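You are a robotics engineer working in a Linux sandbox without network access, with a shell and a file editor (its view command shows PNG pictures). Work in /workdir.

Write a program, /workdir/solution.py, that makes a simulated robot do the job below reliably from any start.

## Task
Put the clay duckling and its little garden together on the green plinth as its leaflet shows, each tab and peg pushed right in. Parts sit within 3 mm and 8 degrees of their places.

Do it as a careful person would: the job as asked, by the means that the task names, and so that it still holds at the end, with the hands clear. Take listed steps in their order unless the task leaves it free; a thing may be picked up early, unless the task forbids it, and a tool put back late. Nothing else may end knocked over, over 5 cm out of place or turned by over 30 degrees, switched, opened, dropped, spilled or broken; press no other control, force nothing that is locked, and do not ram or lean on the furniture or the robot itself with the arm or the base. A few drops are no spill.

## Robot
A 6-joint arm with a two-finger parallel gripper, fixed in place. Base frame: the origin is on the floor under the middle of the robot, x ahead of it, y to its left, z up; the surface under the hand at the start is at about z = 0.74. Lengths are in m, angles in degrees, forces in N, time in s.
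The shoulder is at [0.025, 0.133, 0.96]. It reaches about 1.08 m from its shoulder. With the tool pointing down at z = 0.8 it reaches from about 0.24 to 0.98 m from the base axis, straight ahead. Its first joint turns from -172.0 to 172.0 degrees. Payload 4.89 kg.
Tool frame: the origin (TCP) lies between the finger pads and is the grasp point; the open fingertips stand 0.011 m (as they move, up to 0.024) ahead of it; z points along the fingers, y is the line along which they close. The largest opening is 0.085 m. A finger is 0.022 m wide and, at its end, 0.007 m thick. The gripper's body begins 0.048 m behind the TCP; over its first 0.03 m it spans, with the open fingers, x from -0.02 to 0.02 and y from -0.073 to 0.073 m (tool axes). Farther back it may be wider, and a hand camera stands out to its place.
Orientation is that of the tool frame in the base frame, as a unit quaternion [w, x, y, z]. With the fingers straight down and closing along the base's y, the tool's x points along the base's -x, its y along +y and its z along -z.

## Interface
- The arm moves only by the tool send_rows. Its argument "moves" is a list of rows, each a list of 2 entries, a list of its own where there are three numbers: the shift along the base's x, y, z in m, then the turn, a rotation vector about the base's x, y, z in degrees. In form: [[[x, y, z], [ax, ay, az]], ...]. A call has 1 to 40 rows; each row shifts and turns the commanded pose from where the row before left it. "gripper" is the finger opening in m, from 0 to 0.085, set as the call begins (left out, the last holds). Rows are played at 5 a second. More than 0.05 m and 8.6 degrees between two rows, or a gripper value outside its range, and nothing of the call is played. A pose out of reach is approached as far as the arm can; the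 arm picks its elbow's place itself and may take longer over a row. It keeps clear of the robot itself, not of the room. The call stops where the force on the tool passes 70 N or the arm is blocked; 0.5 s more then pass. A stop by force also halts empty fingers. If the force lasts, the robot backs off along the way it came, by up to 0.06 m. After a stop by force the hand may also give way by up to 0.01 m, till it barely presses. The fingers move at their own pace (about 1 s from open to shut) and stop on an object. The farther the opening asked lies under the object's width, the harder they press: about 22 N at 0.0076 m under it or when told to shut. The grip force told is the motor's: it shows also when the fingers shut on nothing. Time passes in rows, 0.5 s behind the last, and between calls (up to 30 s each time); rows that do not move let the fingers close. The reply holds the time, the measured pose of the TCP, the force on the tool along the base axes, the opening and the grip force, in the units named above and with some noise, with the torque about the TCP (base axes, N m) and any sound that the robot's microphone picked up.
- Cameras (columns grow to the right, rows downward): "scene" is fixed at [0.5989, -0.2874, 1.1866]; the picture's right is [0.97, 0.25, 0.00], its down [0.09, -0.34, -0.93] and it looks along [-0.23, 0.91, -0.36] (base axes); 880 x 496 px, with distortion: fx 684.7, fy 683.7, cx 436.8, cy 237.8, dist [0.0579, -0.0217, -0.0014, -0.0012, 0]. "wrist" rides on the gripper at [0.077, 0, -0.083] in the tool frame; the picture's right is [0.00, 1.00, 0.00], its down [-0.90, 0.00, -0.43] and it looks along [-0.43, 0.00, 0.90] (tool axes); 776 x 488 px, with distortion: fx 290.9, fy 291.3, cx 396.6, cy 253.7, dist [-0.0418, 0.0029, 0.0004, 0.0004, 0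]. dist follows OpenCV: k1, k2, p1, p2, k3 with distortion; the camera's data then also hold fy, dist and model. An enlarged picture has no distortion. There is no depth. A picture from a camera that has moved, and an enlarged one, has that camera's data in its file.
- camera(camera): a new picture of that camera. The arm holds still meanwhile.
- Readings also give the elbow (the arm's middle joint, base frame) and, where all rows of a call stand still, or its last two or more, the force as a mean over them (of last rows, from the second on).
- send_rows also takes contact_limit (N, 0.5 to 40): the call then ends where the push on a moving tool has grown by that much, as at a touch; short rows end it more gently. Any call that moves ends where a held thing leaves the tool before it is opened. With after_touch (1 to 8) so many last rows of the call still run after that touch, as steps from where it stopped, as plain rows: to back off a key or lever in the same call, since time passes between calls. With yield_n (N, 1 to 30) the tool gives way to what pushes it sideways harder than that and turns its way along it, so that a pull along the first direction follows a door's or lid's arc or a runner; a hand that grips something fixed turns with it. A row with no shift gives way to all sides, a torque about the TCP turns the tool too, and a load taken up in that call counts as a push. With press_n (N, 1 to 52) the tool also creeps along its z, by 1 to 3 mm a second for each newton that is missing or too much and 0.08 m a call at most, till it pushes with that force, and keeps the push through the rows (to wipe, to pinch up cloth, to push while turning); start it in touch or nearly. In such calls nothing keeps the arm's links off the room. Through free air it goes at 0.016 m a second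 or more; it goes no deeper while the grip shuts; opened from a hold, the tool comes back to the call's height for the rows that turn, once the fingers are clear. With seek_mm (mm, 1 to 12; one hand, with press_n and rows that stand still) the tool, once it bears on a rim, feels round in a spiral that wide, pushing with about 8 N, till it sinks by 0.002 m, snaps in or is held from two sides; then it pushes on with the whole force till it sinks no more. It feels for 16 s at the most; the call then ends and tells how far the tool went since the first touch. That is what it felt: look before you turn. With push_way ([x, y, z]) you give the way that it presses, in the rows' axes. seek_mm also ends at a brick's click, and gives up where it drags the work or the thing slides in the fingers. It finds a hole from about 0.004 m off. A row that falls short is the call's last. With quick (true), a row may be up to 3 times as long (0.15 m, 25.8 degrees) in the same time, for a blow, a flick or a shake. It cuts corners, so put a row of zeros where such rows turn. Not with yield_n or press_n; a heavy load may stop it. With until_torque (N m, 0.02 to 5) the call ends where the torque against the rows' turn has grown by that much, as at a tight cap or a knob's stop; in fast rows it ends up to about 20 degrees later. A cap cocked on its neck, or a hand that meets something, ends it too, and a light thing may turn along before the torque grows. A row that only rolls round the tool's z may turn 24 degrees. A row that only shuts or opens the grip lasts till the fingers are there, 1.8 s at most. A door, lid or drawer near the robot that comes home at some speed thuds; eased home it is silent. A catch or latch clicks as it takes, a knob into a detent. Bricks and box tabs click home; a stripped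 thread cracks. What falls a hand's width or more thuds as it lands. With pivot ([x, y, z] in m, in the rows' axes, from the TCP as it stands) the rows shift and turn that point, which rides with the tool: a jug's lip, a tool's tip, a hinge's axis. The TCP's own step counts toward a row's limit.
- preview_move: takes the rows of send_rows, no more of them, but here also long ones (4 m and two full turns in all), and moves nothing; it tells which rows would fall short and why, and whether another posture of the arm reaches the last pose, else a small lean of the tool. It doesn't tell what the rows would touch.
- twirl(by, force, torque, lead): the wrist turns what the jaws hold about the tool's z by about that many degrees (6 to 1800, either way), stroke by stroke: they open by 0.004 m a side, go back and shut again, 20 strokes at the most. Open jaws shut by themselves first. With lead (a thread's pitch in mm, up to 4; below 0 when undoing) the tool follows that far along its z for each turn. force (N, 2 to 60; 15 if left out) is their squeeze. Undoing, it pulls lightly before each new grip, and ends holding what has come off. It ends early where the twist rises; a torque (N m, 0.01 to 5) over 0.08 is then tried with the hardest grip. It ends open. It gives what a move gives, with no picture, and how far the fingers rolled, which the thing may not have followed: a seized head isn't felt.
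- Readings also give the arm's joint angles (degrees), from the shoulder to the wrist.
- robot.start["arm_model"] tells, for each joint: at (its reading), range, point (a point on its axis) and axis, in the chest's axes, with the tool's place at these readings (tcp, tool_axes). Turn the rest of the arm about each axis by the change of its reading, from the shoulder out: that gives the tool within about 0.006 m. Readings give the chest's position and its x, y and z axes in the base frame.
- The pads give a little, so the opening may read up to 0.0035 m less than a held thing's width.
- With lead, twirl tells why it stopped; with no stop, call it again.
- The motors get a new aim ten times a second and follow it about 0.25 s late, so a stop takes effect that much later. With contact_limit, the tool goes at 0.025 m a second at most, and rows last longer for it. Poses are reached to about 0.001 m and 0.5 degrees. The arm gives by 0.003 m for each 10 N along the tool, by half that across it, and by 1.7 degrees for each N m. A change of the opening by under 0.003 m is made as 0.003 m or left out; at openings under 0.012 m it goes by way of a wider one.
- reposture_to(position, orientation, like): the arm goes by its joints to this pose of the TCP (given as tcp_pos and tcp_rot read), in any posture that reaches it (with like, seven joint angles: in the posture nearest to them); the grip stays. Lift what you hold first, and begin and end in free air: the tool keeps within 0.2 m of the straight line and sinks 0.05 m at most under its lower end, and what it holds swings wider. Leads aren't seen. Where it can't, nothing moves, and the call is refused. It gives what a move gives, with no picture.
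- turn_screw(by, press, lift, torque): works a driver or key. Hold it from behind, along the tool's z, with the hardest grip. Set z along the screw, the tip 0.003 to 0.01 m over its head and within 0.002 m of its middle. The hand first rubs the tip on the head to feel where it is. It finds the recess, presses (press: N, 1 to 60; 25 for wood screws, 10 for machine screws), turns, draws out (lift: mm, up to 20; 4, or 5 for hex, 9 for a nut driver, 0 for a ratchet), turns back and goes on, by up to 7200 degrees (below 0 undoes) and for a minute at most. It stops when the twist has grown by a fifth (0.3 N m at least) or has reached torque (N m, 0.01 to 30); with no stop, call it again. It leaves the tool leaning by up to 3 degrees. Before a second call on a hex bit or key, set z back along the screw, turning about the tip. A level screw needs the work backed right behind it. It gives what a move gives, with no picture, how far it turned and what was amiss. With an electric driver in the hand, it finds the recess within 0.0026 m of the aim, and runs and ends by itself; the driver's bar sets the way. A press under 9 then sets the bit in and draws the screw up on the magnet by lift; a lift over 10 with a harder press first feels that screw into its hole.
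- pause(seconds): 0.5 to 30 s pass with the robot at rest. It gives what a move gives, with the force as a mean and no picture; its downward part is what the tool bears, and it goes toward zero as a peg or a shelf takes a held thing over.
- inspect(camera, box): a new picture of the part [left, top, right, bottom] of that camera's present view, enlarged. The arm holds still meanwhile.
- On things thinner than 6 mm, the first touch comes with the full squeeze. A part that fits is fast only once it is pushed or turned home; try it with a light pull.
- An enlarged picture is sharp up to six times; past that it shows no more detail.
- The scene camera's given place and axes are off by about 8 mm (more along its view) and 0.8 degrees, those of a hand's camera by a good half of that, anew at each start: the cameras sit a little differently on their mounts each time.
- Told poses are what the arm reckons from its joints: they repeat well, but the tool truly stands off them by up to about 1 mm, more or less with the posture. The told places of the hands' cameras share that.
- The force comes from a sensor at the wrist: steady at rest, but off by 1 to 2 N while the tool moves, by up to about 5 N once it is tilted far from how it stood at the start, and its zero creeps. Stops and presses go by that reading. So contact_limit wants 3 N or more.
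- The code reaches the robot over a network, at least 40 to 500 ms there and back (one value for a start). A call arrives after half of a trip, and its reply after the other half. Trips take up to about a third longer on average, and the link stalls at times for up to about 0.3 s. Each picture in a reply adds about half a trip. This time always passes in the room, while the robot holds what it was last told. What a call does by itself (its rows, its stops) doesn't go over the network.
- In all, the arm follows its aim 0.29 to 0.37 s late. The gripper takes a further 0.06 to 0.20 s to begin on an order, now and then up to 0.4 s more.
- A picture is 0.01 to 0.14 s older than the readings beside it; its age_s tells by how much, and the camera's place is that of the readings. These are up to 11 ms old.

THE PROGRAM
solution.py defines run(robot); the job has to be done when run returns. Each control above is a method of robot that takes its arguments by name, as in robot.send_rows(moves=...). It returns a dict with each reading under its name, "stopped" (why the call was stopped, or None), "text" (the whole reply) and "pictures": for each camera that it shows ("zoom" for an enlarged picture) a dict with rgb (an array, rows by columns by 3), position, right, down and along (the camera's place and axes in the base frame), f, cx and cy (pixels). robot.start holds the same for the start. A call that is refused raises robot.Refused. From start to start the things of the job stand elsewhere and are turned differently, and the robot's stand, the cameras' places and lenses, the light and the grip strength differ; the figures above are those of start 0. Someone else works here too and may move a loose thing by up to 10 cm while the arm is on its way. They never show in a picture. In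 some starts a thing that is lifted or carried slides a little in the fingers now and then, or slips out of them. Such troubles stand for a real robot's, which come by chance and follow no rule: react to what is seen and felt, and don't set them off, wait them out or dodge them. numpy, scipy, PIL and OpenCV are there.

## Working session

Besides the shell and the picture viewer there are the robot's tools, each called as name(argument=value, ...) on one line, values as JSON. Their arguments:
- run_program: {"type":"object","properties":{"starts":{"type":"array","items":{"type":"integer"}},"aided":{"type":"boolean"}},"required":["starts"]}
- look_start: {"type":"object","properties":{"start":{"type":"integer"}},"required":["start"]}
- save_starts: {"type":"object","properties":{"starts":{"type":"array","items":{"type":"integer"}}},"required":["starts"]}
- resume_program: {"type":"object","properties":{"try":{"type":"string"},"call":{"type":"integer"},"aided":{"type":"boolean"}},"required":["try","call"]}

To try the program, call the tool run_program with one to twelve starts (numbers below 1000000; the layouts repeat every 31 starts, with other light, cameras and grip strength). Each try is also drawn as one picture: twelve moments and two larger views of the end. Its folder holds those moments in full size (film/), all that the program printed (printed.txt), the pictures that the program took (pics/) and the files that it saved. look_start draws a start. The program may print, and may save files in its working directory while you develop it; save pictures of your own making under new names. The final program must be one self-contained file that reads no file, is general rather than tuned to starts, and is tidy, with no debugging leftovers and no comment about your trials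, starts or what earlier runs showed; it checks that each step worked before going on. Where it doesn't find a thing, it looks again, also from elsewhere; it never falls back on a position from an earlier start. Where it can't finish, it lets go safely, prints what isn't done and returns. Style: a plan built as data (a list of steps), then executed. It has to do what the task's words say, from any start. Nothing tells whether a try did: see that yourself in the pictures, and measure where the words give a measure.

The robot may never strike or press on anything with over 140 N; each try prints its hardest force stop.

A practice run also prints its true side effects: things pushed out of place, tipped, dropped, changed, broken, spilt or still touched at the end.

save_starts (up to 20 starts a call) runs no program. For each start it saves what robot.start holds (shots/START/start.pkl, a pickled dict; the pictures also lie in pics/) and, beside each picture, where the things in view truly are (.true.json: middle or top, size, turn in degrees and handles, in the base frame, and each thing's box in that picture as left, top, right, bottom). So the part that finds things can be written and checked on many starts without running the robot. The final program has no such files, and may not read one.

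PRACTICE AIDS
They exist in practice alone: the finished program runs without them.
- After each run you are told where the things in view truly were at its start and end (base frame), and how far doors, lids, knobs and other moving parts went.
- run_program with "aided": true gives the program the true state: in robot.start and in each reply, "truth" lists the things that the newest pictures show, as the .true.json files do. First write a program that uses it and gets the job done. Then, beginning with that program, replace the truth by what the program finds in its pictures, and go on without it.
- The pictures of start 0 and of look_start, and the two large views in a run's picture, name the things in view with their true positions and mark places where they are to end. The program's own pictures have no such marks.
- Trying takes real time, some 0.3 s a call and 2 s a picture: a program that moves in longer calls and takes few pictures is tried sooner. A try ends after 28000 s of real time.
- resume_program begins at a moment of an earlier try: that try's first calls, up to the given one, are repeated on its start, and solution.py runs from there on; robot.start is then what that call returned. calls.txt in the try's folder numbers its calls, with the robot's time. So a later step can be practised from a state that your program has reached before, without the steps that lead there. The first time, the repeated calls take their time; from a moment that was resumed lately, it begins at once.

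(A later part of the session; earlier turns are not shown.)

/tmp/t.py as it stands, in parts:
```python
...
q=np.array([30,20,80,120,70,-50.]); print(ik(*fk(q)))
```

View /tmp/v/green_plinth0.png

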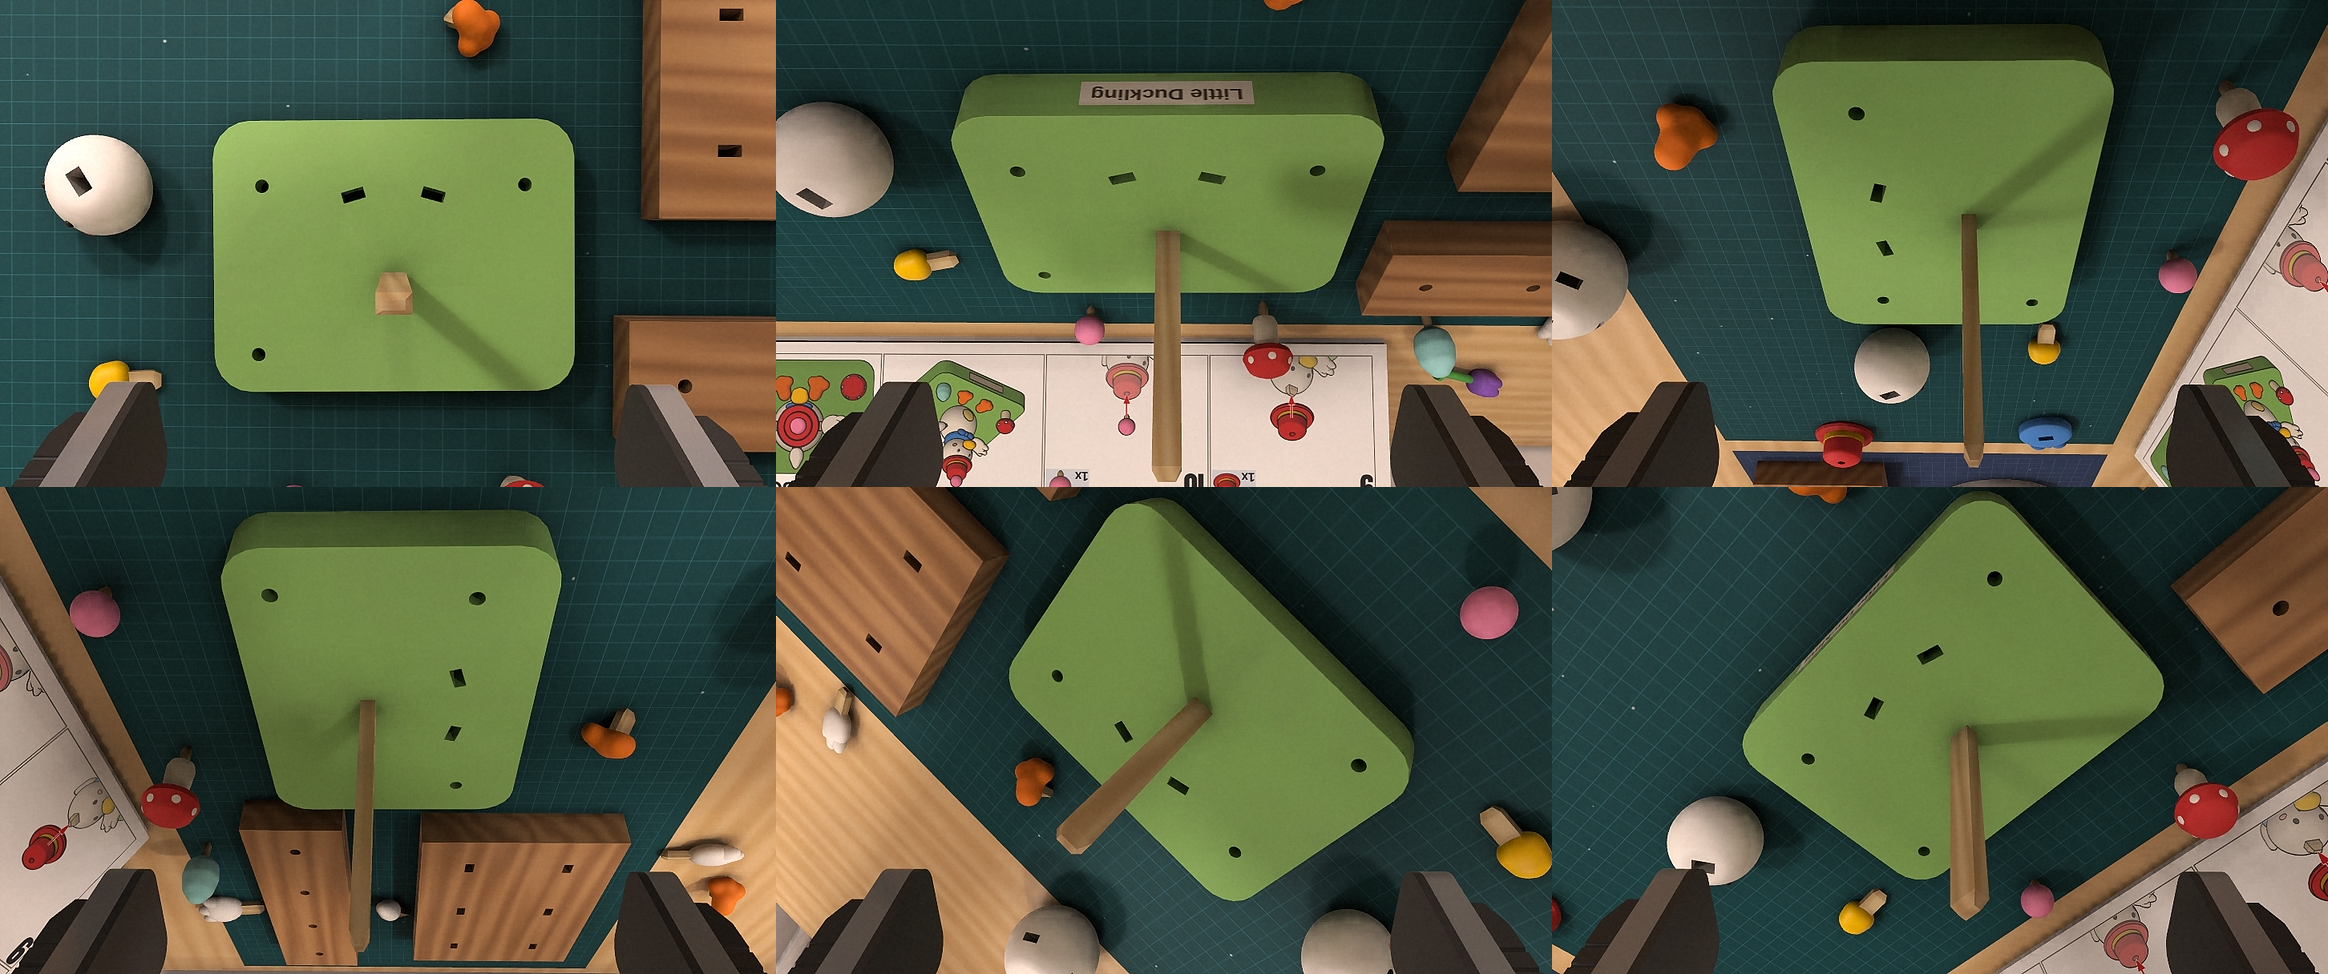

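View /tmp/v/duckling_foot1.png

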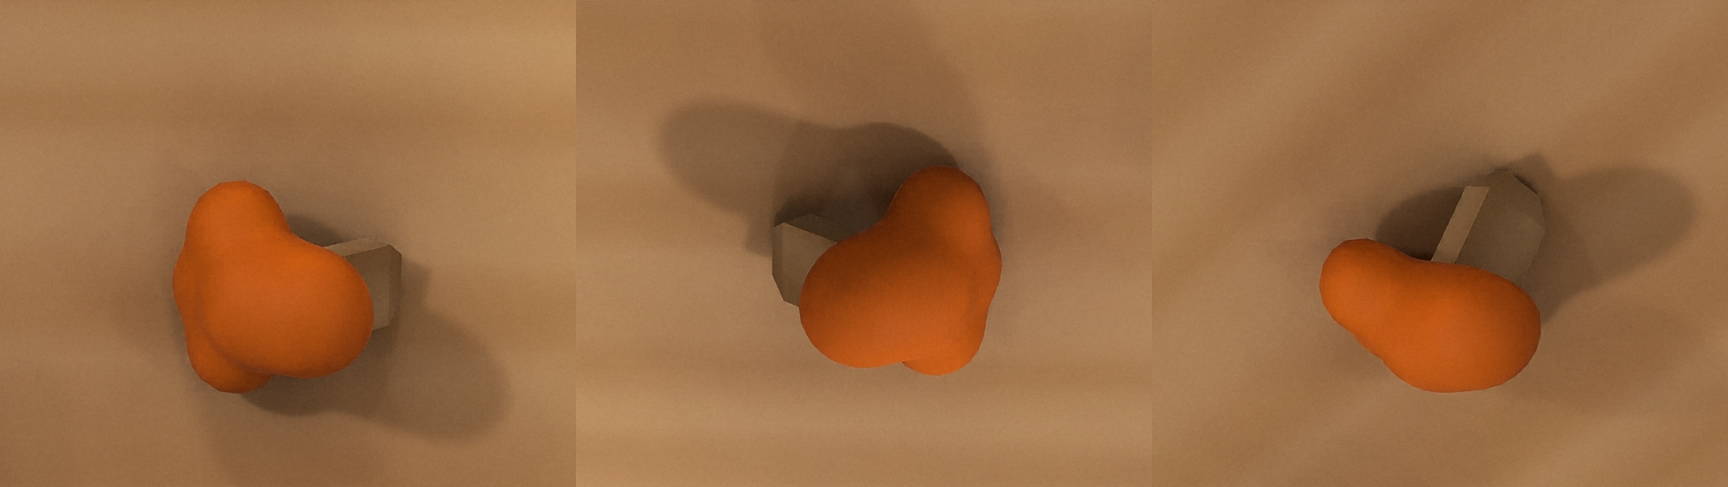

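View /tmp/v/duckling_body6.png

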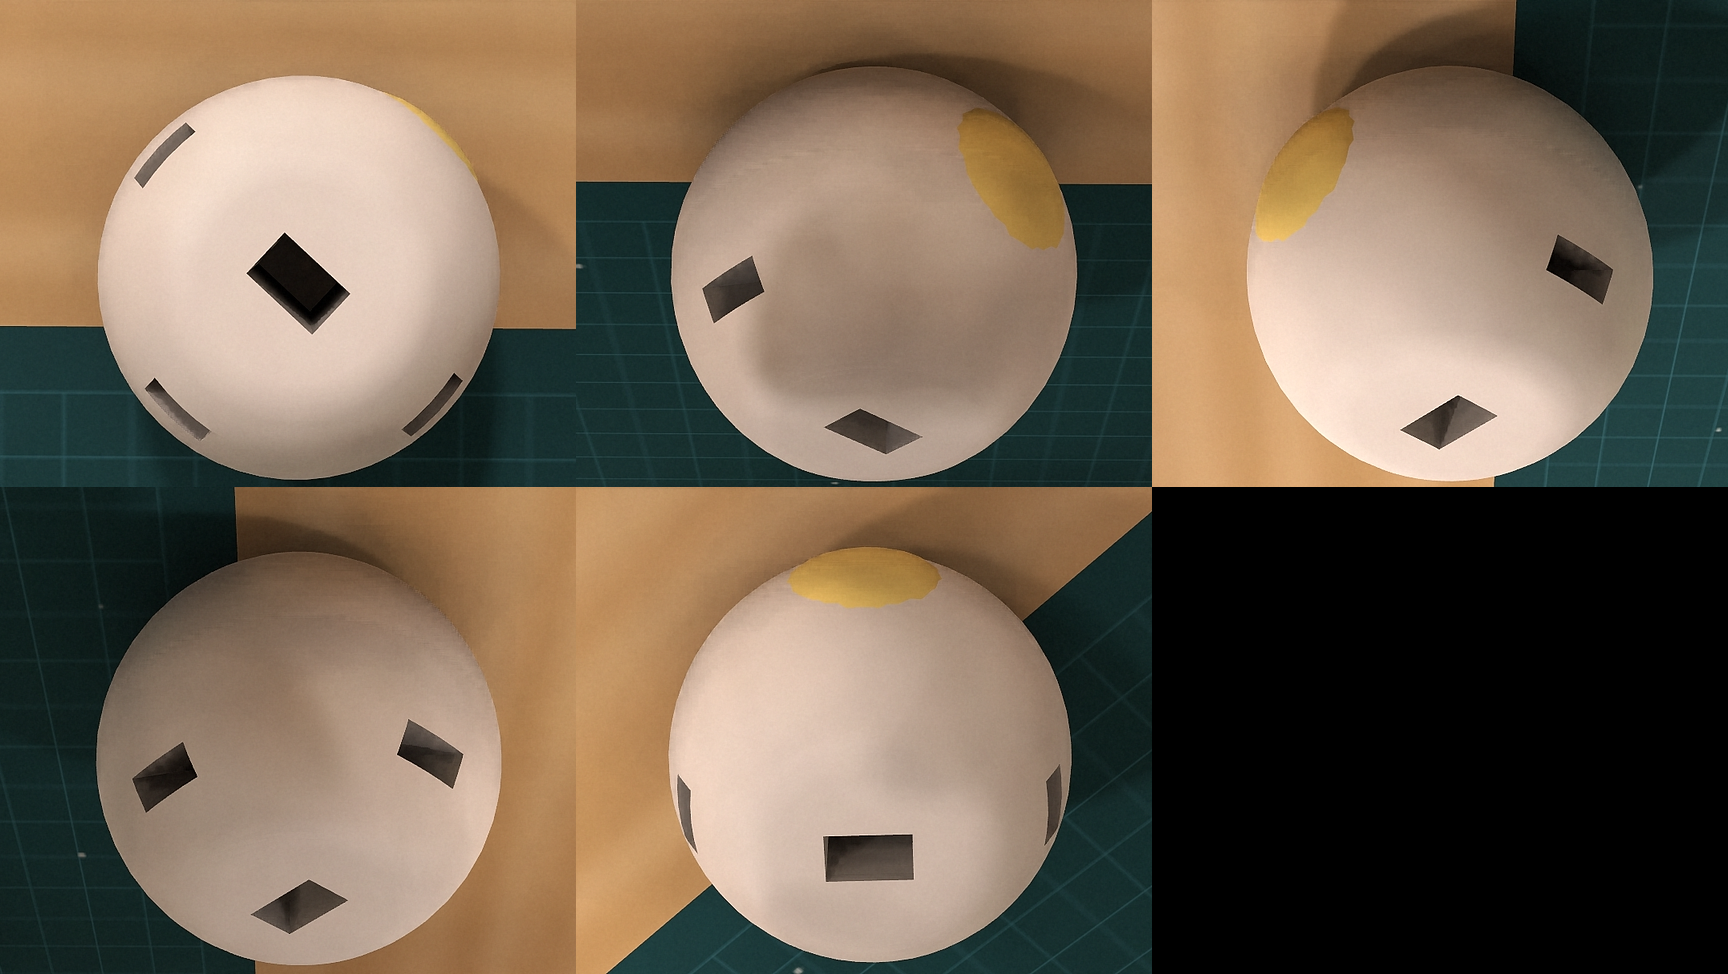

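View /tmp/v/duckling_wing7.png

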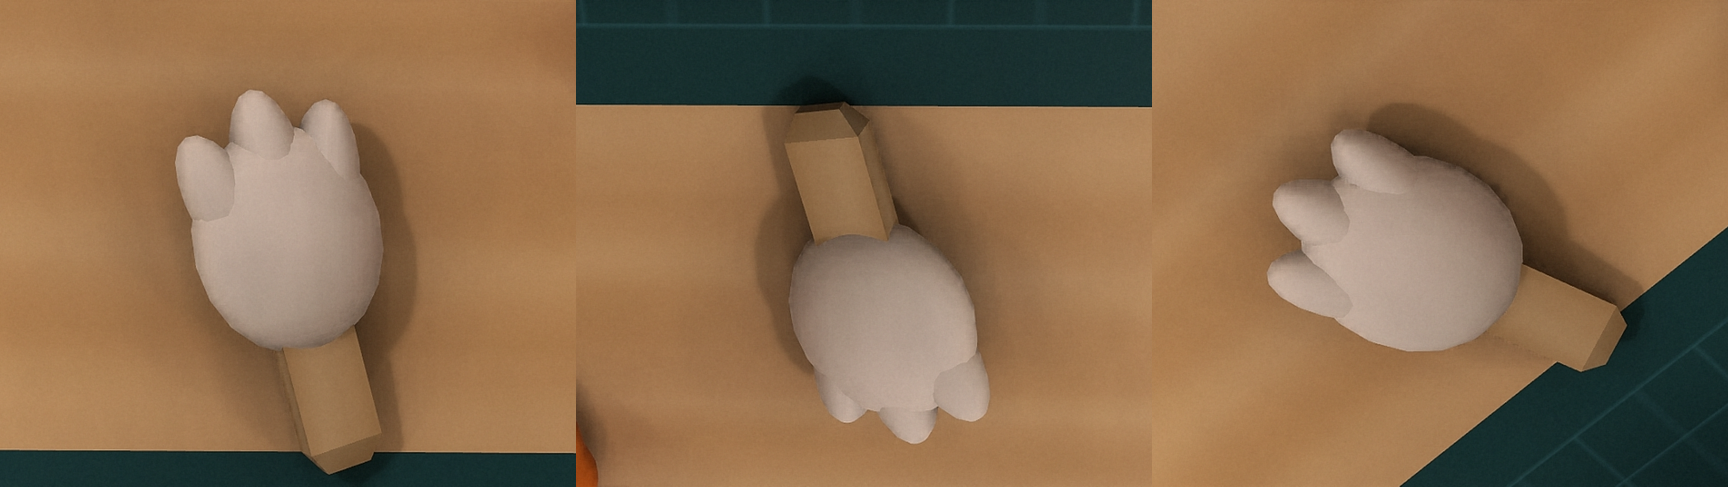

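```bash
cd /workdir; python3 - <<'E'
import pickle,cv2,numpy as np
V=pickle.load(open('runs/006_start0/views.pkl','rb'))
def mont(names,fn,cols):
    ims=[cv2.resize(v['pic']['rgb'][:,144:632,::-1],(390,390),interpolation=cv2.INTER_AREA) for v in V if any(n in v['name'] for n in names)]
    while len(ims)%cols: ims.append(np.zeros_like(ims[0]))
    cv2.imwrite(fn,np.vstack([np.hstack(ims[i:i+cols]) for i in range(0,len(ims),cols)]))
mont(['foot2','toad','tulip','egg','wing8','tail','beak'],'/tmp/a.png',5)
mont(['collar','head','hat'],'/tmp/b.png',5)
E
```

```text
(no output)
```

View /tmp/a.png

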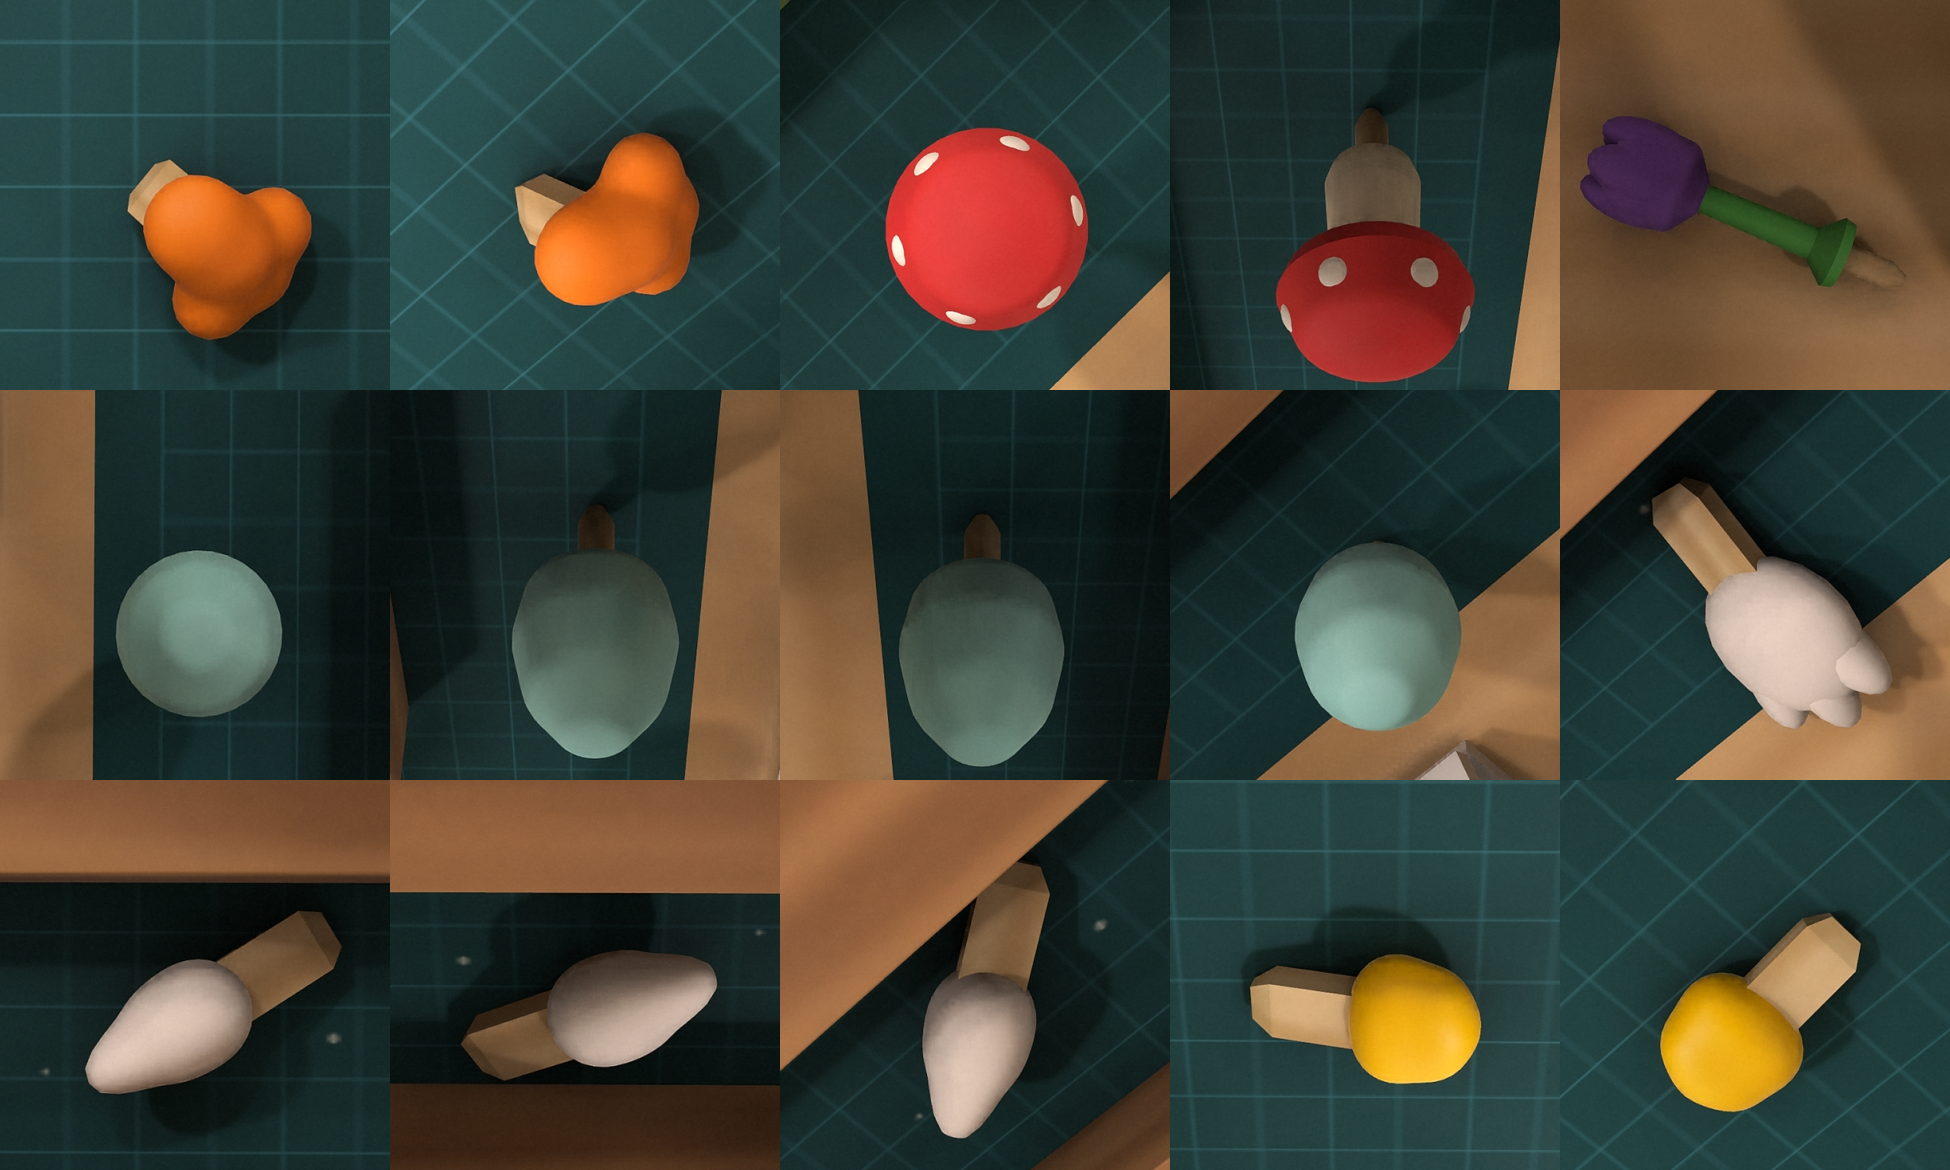

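View /tmp/b.png

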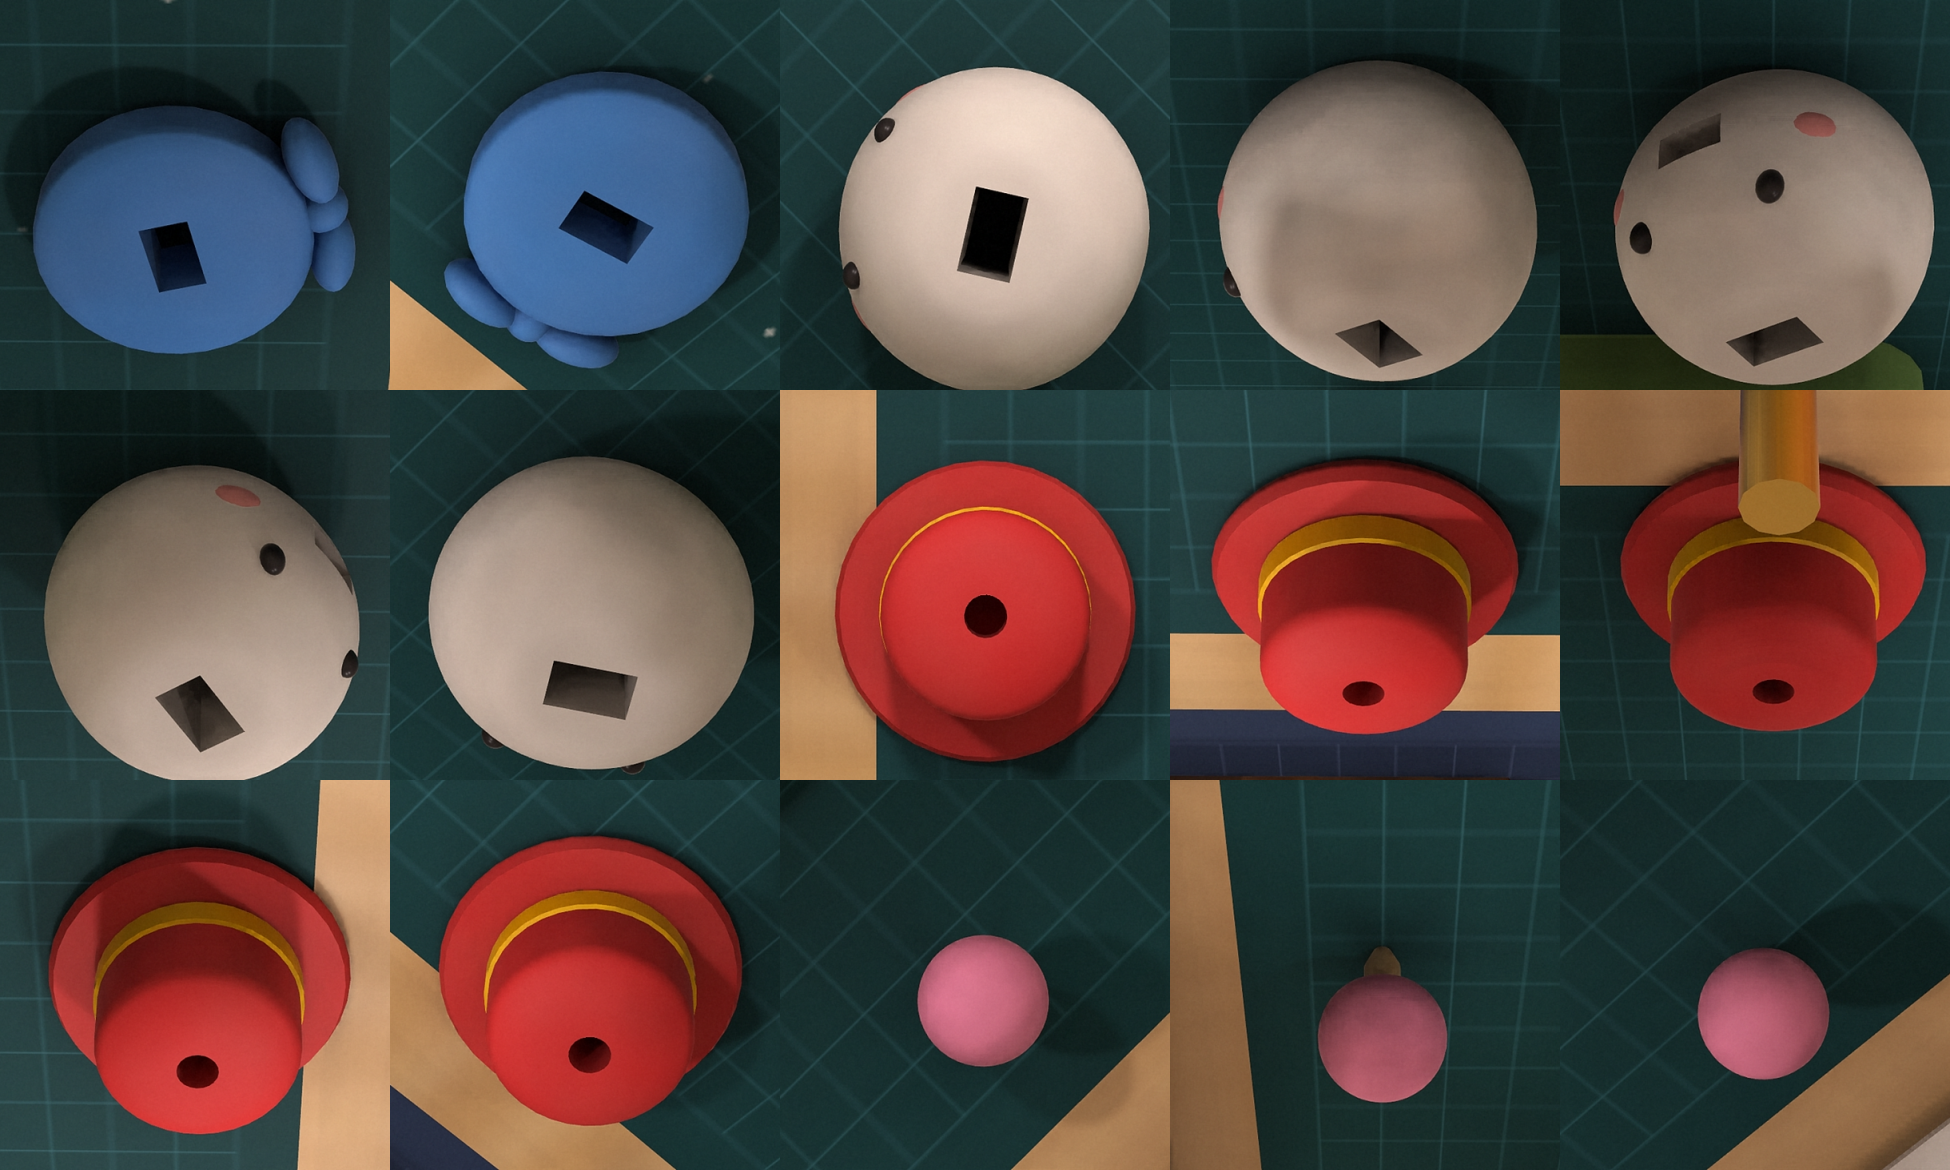

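```bash
mkdir -p /workdir/src; cd /workdir
python3 - <<'E'
import pickle,cv2,numpy as np
from scipy.spatial.transform import Rotation as Rot
from scipy.optimize import least_squares
V=pickle.load(open('runs/006_start0/views.pkl','rb'))
def q2R(q): return Rot.from_quat([q[1],q[2],q[3],q[0]]).as_matrix()
rel=[]
for v in V:
    p=v['pic']; Rc=np.array([p['right'],p['down'],p['along']]).T; R=q2R(v['rot'])
    rel.append(np.r_[Rc.T@(np.array(v['tcp'])-p['position'])*1000,Rot.from_matrix(R.T@Rc).as_rotvec(degrees=True), Rc.T@(v['cmd'][0]-p['position'])*1000])
rel=np.array(rel); print(rel.mean(0).round(2),rel.std(0).round(2)); print(rel[:10].round(2))
print(Rot.from_rotvec(rel.mean(0)[3:6],degrees=True).as_matrix().round(4))
# holes
obs=[]
G=np.array([[-56,-28],[-17,-25],[17,-25],[56,-28],[57,42]])/1000
def proj(p,X,d=np.zeros(6)):
    Rc=np.array([p['right'],p['down'],p['along']]).T
    C=p['position']+Rc@d[:3]; Rc=Rc@Rot.from_rotvec(d[3:]).as_matrix()
    Y=(X-C)@Rc
    return Y[:,:2]/Y[:,2:]*p['f']+[p['cx'],p['cy']]
def world(G,x):
    c,s=np.cos(x[3]),np.sin(x[3]); return np.c_[G@np.array([[c,s],[-s,c]])+x[:2],np.full(len(G),x[2])]
x0=np.array([0.46,0.582,0.763,np.radians(-44)])
for v in V[:6]:
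    p=v['pic']; g=p['rgb'][:,:,1].astype(np.float32)
    bg=cv2.medianBlur(p['rgb'][:,:,1],41).astype(np.float32)
    m=((g<0.62*bg)).astype(np.uint8)
    n,l,st,ce=cv2.connectedComponentsWithStats(m)
    u=proj(p,world(G,x0))
    ok=[i for i in range(1,n) if 30<st[i,4]<500]
    o=np.array([ce[min(ok,key=lambda i:np.linalg.norm(ce[i]-a))] for a in u]); print((o-u).round(1).tolist())
    obs.append(o)
def res(x):
    G=np.array([[-x[10],x[11]],[-x[12],x[13]],[x[12],x[13]],[x[10],x[11]],[x[14],x[15]]])
    G=G-[0,x[11]+0.028]
    return np.concatenate([(proj(v['pic'],world(G,x[:4]),x[4:10])-o).ravel() for v,o in zip(V[:6],obs)])
r=least_squares(res,np.r_[x0,np.zeros(6),.056,-.028,.017,-.025,.057,.042],loss='soft_l1',f_scale=.5)
x=r.x; print(x[:3],np.degrees(x[3]),x[4:7]*1000,np.degrees(x[7:10]),x[10:]*1000, np.abs(r.fun).mean()); print(r.fun.reshape(6,-1).round(1))
E
```

```text
[  0.14  33.25 108.39 -20.01 -20.    88.35   0.27  33.25 108.21] [0.54 0.42 0.3  0.08 0.09 0.06 1.03 0.99 0.73]
[[  0.95  33.42 108.42 -20.01 -20.09  88.42   1.02  33.82 109.25]
 [  0.64  33.12 108.52 -20.   -20.09  88.25   0.43  33.3  108.64]
 [ -0.13  32.88 107.88 -19.98 -20.    88.47  -0.27  32.73 108.29]
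 [  0.35  33.7  109.11 -19.9  -20.1   88.28  -0.36  33.31 109.54]
 [ -0.27  33.07 108.36 -20.08 -19.9   88.35  -0.17  32.44 108.36]
 [  0.62  32.9  108.08 -20.15 -19.98  88.38   0.82  33.18 108.58]
 [  0.46  33.41 108.23 -19.98 -20.04  88.37   0.82  33.74 108.55]
 [ -0.61  33.46 108.37 -19.94 -19.93  88.4   -0.83  32.8  108.08]
 [  0.64  33.03 108.27 -20.08 -19.98  88.42   0.74  32.28 108.36]
 [  0.65  33.43 108.75 -20.03 -20.14  88.27   1.5   33.26 109.16]]
[[ 5.000e-04 -9.025e-01 -4.308e-01]
 [ 1.000e+00  4.000e-04  2.000e-04]
 [-0.000e+00 -4.308e-01  9.025e-01]]
[[2.0, 6.6], [1.7, 8.2], [1.7, 7.5], [1.7, 4.4], [-2.2, 9.0]]
[[4.2, 6.1], [2.5, 7.1], [1.9, 6.6], [0.5, 4.3], [-1.3, 6.9]]
[[-0.7, 9.7], [1.6, 8.8], [1.2, 8.0], [-1.2, 7.6], [3.2, 10.1]]
[[6.9, 5.8], [6.0, 6.0], [6.4, 6.4], [10.7, 7.4], [3.4, 4.1]]
[[4.4, 10.4], [4.7, 9.5], [4.2, 10.0], [2.3, 11.6], [8.5, 13.8]]
[[-0.0, 7.4], [1.1, 8.5], [0.8, 7.5], [-1.5, 5.4], [-0.1, 9.9]]
[0.45758752 0.57843248 0.76030782] -44.295198842450446 [ -0.46565919  -4.56780347 -18.95397831] [-0.01900063 -0.22104226 -0.16209906] [ 60.64710658 -28.25847441  18.38951246 -23.92371994  62.79508508
  49.65766631] 0.26277806533137704
[[ 0.4 -0.3  0.3 -0.3  0.2 -0.2  0.1 -0.1  0.5  0. ]
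 [-0.4 -0.4 -0.1 -0.3 -0.  -0.3  0.1 -0.3  0.1 -0.6]
 [ 0.4  0.2  0.3  0.1  0.2  0.   0.1 -0.3 -0.3 -0.7]
 [-0.4  0.4 -0.7  0.6 -0.2  0.6 -0.2  0.  -0.4 -0.2]
 [-0.5  0.4 -0.   0.5  0.   0.4  0.1  0.3  0.4  0.2]
 [ 0.1  0.   0.   0.  -0.1  0.2 -0.1  0.3 -0.1 -0.3]]
```

```bash
cd /workdir; python3 - <<'E'
import pickle,cv2,numpy as np
V=pickle.load(open('runs/006_start0/views.pkl','rb'))
A=[];y=[]
for v in V:
    p=v['pic']; Rc=np.array([p['right'],p['down'],p['along']]).T
    A.append(np.c_[Rc,np.eye(3)]); y.append((np.array(v['tcp'])-p['position'])*1000)
A=np.vstack(A);y=np.concatenate(y)
x=np.linalg.lstsq(A,y,rcond=None)[0]; print(x.round(2)); r=(A@x-y).reshape(-1,3); print(r.std(0)); 
for v,e in list(zip(V,r))[:24]: print(v['name'],v['az'],v['el'],v['tcp'],e.round(2),((np.array(v['tcp'])-v['cmd'][0])*1000).round(1))
E
```

```text
[-4.0000e-02  3.3560e+01  1.0814e+02 -5.4000e-01  4.7000e-01 -3.8000e-01]
[0.15477587 0.14433201 0.21099336]
green plinth0 225 89 [0.4816, 0.6035, 0.9232] [ 0.25 -0.13 -0.09] [-0.2 -0.3  0.8]
green plinth0 225 35 [0.3911, 0.5134, 0.8886] [-0.08 -0.06  0.22] [-0.3  0.  -0.1]
green plinth0 135 40 [0.3983, 0.6439, 0.8971] [-0.04  0.09 -0.03] [-0.1  0.3  0.4]
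green plinth0 315 40 [0.5212, 0.5198, 0.8973] [0.31 0.17 0.13] [-0.4 -0.6  0.6]
green plinth0 45 55 [0.5205, 0.6086, 0.91] [-0.2   0.09 -0.09] [-0.  -0.6  0.3]
green plinth0 180 60 [0.4175, 0.5818, 0.9198] [ 0.06 -0.19 -0.1 ] [-0.5 -0.2  0.3]
duckling foot1 225 89 [0.1836, 0.5891, 0.8307] [-0.08  0.22 -0.3 ] [ 0.  -0.5  0.3]
duckling foot1 45 55 [0.1745, 0.5802, 0.8343] [-0.1   0.09 -0.13] [-0.4 -0.7  0.1]
duckling foot1 180 60 [0.1496, 0.5669, 0.836] [-0.15 -0.21  0.  ] [ 0.6 -0.1  0.5]
duckling foot2 225 89 [0.3863, 0.5541, 0.8308] [0.04 0.06 0.24] [ 0.7 -0.5  0.4]
duckling foot2 180 60 [0.352, 0.5312, 0.8361] [-0.2   0.08  0.45] [ 1.  -0.8  0.6]
clay toadstool3 225 89 [0.5277, 0.6928, 0.8446] [ 0.24 -0.12  0.17] [ 0.3 -0.2  0.4]
clay toadstool3 135 40 [0.4661, 0.7226, 0.8403] [0.01 0.06 0.12] [ 0.2 -0.5  0.1]
clay tulip4 225 89 [0.431, 0.8278, 0.8289] [-0.01  0.11  0.01] [ 0.6 -0.6  0.7]
egg ornament5 225 89 [0.4113, 0.7897, 0.8425] [ 0.23  0.21 -0.07] [ 0.9 -0.9  0.7]
egg ornament5 135 40 [0.4066, 0.7968, 0.8376] [ 0.11 -0.06 -0.2 ] [ 0.7 -0.3 -0.6]
egg ornament5 315 40 [0.4646, 0.7385, 0.8375] [-0.05 -0.33 -0.33] [ 0.5 -0.4 -0.7]
egg ornament5 180 60 [0.4235, 0.7677, 0.8469] [-0.26  0.04  0.3 ] [ 0.5 -0.3 -0.6]
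duckling body6 225 89 [0.3858, 0.4495, 0.8455] [ 0.   -0.04  0.12] [ 0.2 -0.1  0.1]
duckling body6 225 35 [0.3299, 0.3927, 0.837] [-0.03  0.13  0.07] [ 0.8 -0.4 -0.3]
duckling body6 135 40 [0.3339, 0.4558, 0.8408] [-0.05 -0.    0.32] [ 0.  -0.3 -0.4]
duckling body6 315 40 [0.3926, 0.3978, 0.841] [-0.18  0.21  0.02] [ 0.5 -0.1 -0.2]
duckling body6 180 60 [0.3514, 0.4271, 0.8507] [ 0.17 -0.13  0.04] [0.4 0.1 0.2]
duckling wing7 225 89 [0.241, 0.5773, 0.8283] [-0.11 -0.05  0.05] [ 0.4 -0.3 -0.1]
```

```bash
cd /workdir; python3 - <<'E'
import pickle,cv2,json,numpy as np
from collections import defaultdict
np.set_printoptions(precision=2,suppress=True,linewidth=200)
def lc(c): c=np.log(np.asarray(c,float)+3); return np.array([c[0]-c[1],c[2]-c[1],c.mean()])
for cam in ('wrist','scene'):
  S=defaultdict(list)
  for s in range(16):
    d=pickle.load(open(f'shots/{s}/start.pkl','rb')); im=d['pictures'][cam]['rgb']
    for t in json.load(open(f'shots/{s}/pics/000_{cam}.true.json'))['things']:
        l,tp,r,b=t['box']; x,y=(l+r)//2,(tp+b)//2
        if 'plinth' in t['name']:
            px=im[max(tp,0):b,max(l,0):r].reshape(-1,3).astype(float); px=px[(px[:,1]>px[:,0]*1.05)&(px[:,1]>px[:,2]*1.5)]
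        else:
            w=max(1,(r-l)//5); h=max(1,(b-tp)//5)
            px=im[max(y-h,0):y+h,max(x-w,0):x+w].reshape(-1,3)
        if len(px): S[t['name']].append(np.r_[s,lc(np.median(px,0))])
    px=im.reshape(-1,3).astype(float); m=px[(px[:,1]>px[:,0]*1.5)&(px[:,2]>px[:,1]*.75)&(px[:,2]<px[:,1]*1.25)]
    if len(m)>100: S['mat'].append(np.r_[s,lc(np.median(m,0))])
  print(cam)
  for k,v in S.items():
    v=np.array(v); print('%-22s'%k,len(v),np.median(v[:,1:],0),np.percentile(v[:,1:],15,0),np.percentile(v[:,1:],85,0))
  for k in ('green plinth','duckling body','mat'): print(k,np.array(S[k]).T)
E
```

```text
Traceback (most recent call last):
  File "<stdin>", line 10, in <module>
KeyError: 'box'
```

```bash
cd /workdir; cat > /tmp/c.py <<'E'
import pickle,cv2,json,numpy as np
from collections import defaultdict
np.set_printoptions(precision=2,suppress=True,linewidth=200)
def lc(c): c=np.log(np.asarray(c,float)+3); return np.array([c[0]-c[1],c[2]-c[1],c.mean()])
for cam in ('wrist','scene'):
  S=defaultdict(list)
  for s in range(16):
    d=pickle.load(open(f'shots/{s}/start.pkl','rb')); im=d['pictures'][cam]['rgb']
    for t in json.load(open(f'shots/{s}/pics/000_{cam}.true.json'))['things']:
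        if 'box' not in t: continue
        l,tp,r,b=t['box']; x,y=(l+r)//2,(tp+b)//2
        if 'plinth' in t['name']:
            px=im[max(tp,0):b,max(l,0):r].reshape(-1,3).astype(float); px=px[(px[:,1]>px[:,0]*1.05)&(px[:,1]>px[:,2]*1.5)]
        else:
            w=max(1,(r-l)//5); h=max(1,(b-tp)//5)
            px=im[max(y-h,0):y+h,max(x-w,0):x+w].reshape(-1,3)
        if len(px): S[t['name']].append(np.r_[s,lc(np.median(px,0))])
    px=im.reshape(-1,3).astype(float); m=px[(px[:,1]>px[:,0]*1.5)&(px[:,2]>px[:,1]*.75)&(px[:,2]<px[:,1]*1.25)]
    if len(m)>100: S['mat'].append(np.r_[s,lc(np.median(m,0))])
  print(cam)
  for k,v in S.items():
    v=np.array(v); print('%-22s'%k,len(v),np.median(v[:,1:],0),np.percentile(v[:,1:],15,0),np.percentile(v[:,1:],85,0))
  for k in ('green plinth','duckling body','mat'): print(k,np.array(S[k]).T)
E
python3 /tmp/c.py
```

```text
wrist
green plinth           15 [-0.21 -0.67  4.49] [-0.23 -0.72  4.26] [-0.19 -0.66  4.6 ]
duckling foot          23 [ 0.7  -1.17  4.05] [ 0.53 -1.4   3.79] [ 0.77 -1.01  4.38]
clay toadstool         7 [ 1.09 -0.11  4.06] [ 0.75 -0.19  3.92] [ 1.24 -0.08  4.23]
duckling body          14 [ 0.11 -0.12  5.04] [ 0.09 -0.17  4.9 ] [ 0.13 -0.1   5.16]
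bow collar             13 [-0.47  0.35  4.51] [-0.49  0.29  4.3 ] [-0.34  0.38  4.63]
duckling head          11 [ 0.11 -0.11  4.99] [ 0.08 -0.14  4.87] [ 0.12 -0.1   5.1 ]
duckling beak          12 [ 0.32 -1.8   4.16] [ 0.29 -2.39  3.93] [ 0.35 -1.57  4.44]
duckling hat           13 [ 1.33 -0.3   3.87] [ 1.29 -0.49  3.54] [ 1.37 -0.12  4.12]
hat bobble             10 [0.61 0.16 4.58] [0.59 0.13 4.47] [0.63 0.17 4.72]
carousel bunny         5 [0.6  0.11 4.7 ] [0.59 0.08 4.61] [0.65 0.13 4.78]
mat                    16 [-0.74 -0.04  3.49] [-0.8  -0.07  3.37] [-0.64 -0.    3.71]
clay tulip             12 [-0.06 -0.31  3.87] [-0.29 -0.53  3.61] [ 0.22 -0.03  4.17]
duckling wing          21 [ 0.1  -0.12  4.92] [ 0.08 -0.18  4.72] [ 0.14 -0.1   5.19]
duckling tail          10 [ 0.12 -0.13  4.78] [ 0.1  -0.26  4.56] [ 0.15 -0.1   5.03]
egg ornament           9 [-0.22 -0.12  4.73] [-0.27 -0.14  4.31] [-0.19 -0.09  4.85]
slotted drying block   6 [ 0.39 -0.49  4.33] [ 0.38 -0.51  4.3 ] [ 0.41 -0.48  4.6 ]
green plinth [[ 0.    1.    2.    3.    4.    5.    6.    7.    9.   10.   11.   12.   13.   14.   15.  ]
 [-0.19 -0.2  -0.21 -0.22 -0.22 -0.16 -0.23 -0.21 -0.23 -0.2  -0.17 -0.21 -0.22 -0.19 -0.25]
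 [-0.67 -0.74 -0.71 -0.68 -0.65 -0.73 -0.66 -0.66 -0.7  -0.69 -0.67 -0.64 -0.75 -0.64 -0.66]
 [ 4.26  4.21  4.36  4.27  4.74  4.54  4.59  4.6   4.32  4.17  4.81  4.49  4.36  4.57  4.52]]
duckling body [[ 0.    1.    2.    3.    4.    5.    6.    7.    8.    9.   11.   12.   13.   14.  ]
 [ 0.13  0.14  0.1   0.09  0.09  0.17  0.1   0.12  0.13  0.09  0.13  0.09  0.1   0.12]
 [-0.12 -0.21 -0.12 -0.09 -0.15 -0.18 -0.13 -0.12 -0.15 -0.12 -0.1  -0.1  -0.17 -0.08]
 [ 4.83  4.76  5.15  5.04  5.04  5.03  4.93  4.99  5.22  4.99  5.41  5.05  4.9   5.16]]
mat [[ 0.    1.    2.    3.    4.    5.    6.    7.    8.    9.   10.   11.   12.   13.   14.   15.  ]
 [-0.72 -0.8  -0.74 -0.83 -0.69 -0.63 -0.77 -0.69 -0.62 -0.81 -0.69 -0.61 -0.74 -0.79 -0.74 -0.74]
 [ 0.   -0.08 -0.05 -0.03 -0.02 -0.07 -0.02 -0.02 -0.06 -0.06 -0.05 -0.05  0.   -0.07 -0.02  0.  ]
 [ 3.37  3.34  3.42  3.38  3.75  3.53  3.45  3.59  3.76  3.29  3.49  3.89  3.54  3.5   3.53  3.49]]
scene
green plinth           16 [-0.2  -0.68  4.4 ] [-0.23 -0.71  4.28] [-0.16 -0.66  4.54]
duckling foot          32 [ 0.72 -1.2   4.  ] [ 0.56 -1.38  3.67] [ 0.75 -1.    4.16]
clay toadstool         16 [ 0.37 -0.23  4.24] [ 0.26 -0.29  4.08] [ 0.56 -0.15  4.47]
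clay tulip             16 [-0.06 -0.19  4.11] [-0.17 -0.43  3.95] [0.47 0.46 4.51]
egg ornament           16 [-0.23 -0.13  4.64] [-0.27 -0.16  4.55] [-0.17 -0.08  4.76]
duckling body          16 [ 0.11 -0.12  5.08] [ 0.08 -0.14  5.  ] [ 0.14 -0.09  5.2 ]
duckling wing          31 [ 0.1  -0.12  4.91] [ 0.08 -0.16  4.64] [ 0.15 -0.09  5.08]
duckling tail          16 [ 0.13 -0.13  4.82] [ 0.09 -0.21  4.59] [ 0.16 -0.1   4.96]
bow collar             16 [-0.5   0.35  4.46] [-0.53  0.34  4.35] [-0.43  0.39  4.63]
duckling head          16 [ 0.11 -0.11  5.03] [ 0.08 -0.15  4.91] [ 0.14 -0.09  5.17]
duckling beak          15 [ 0.31 -1.71  4.2 ] [ 0.26 -2.    4.13] [ 0.33 -1.11  4.48]
duckling hat           16 [ 1.46 -0.19  3.85] [ 1.42 -0.22  3.69] [ 1.5  -0.15  3.9 ]
hat bobble             16 [0.61 0.14 4.56] [0.59 0.12 4.4 ] [0.63 0.18 4.71]
carousel bunny         6 [0.63 0.08 4.73] [0.63 0.05 4.66] [0.64 0.15 4.77]
mat                    16 [-0.7  -0.04  3.57] [-0.75 -0.07  3.48] [-0.66 -0.01  3.7 ]
slotted drying block   6 [ 0.37 -0.5   4.32] [ 0.36 -0.51  4.13] [ 0.42 -0.47  4.48]
green plinth [[ 0.    1.    2.    3.    4.    5.    6.    7.    8.    9.   10.   11.   12.   13.   14.   15.  ]
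 [-0.19 -0.15 -0.16 -0.17 -0.23 -0.18 -0.24 -0.23 -0.2  -0.19 -0.23 -0.16 -0.24 -0.21 -0.19 -0.23]
 [-0.67 -0.74 -0.68 -0.71 -0.67 -0.71 -0.68 -0.65 -0.69 -0.67 -0.67 -0.69 -0.65 -0.72 -0.67 -0.65]
 [ 4.28  4.27  4.35  4.29  4.7   4.46  4.36  4.54  4.7   4.38  4.5   4.53  4.31  4.26  4.42  4.52]]
duckling body [[ 0.    1.    2.    3.    4.    5.    6.    7.    8.    9.   10.   11.   12.   13.   14.   15.  ]
 [ 0.13  0.14  0.14  0.13  0.06  0.14  0.09  0.09  0.13  0.1   0.08  0.14  0.07  0.08  0.16  0.1 ]
 [-0.14 -0.14 -0.12 -0.12 -0.1  -0.15 -0.11 -0.09 -0.14 -0.14 -0.11 -0.12 -0.09 -0.16 -0.12 -0.09]
 [ 4.89  5.01  5.15  5.07  5.33  5.08  5.    5.19  5.2   5.09  5.08  5.3   5.02  4.75  5.08  5.14]]
mat [[ 0.    1.    2.    3.    4.    5.    6.    7.    8.    9.   10.   11.   12.   13.   14.   15.  ]
 [-0.72 -0.67 -0.63 -0.67 -0.75 -0.69 -0.86 -0.76 -0.71 -0.63 -0.69 -0.66 -0.79 -0.72 -0.67 -0.71]
 [-0.02 -0.1  -0.07 -0.05 -0.03 -0.04 -0.03  0.   -0.06 -0.07 -0.02 -0.04 -0.02 -0.07  0.    0.  ]
 [ 3.47  3.51  3.57  3.47  3.82  3.58  3.4   3.64  3.71  3.57  3.63  3.79  3.51  3.5   3.54  3.61]]
```

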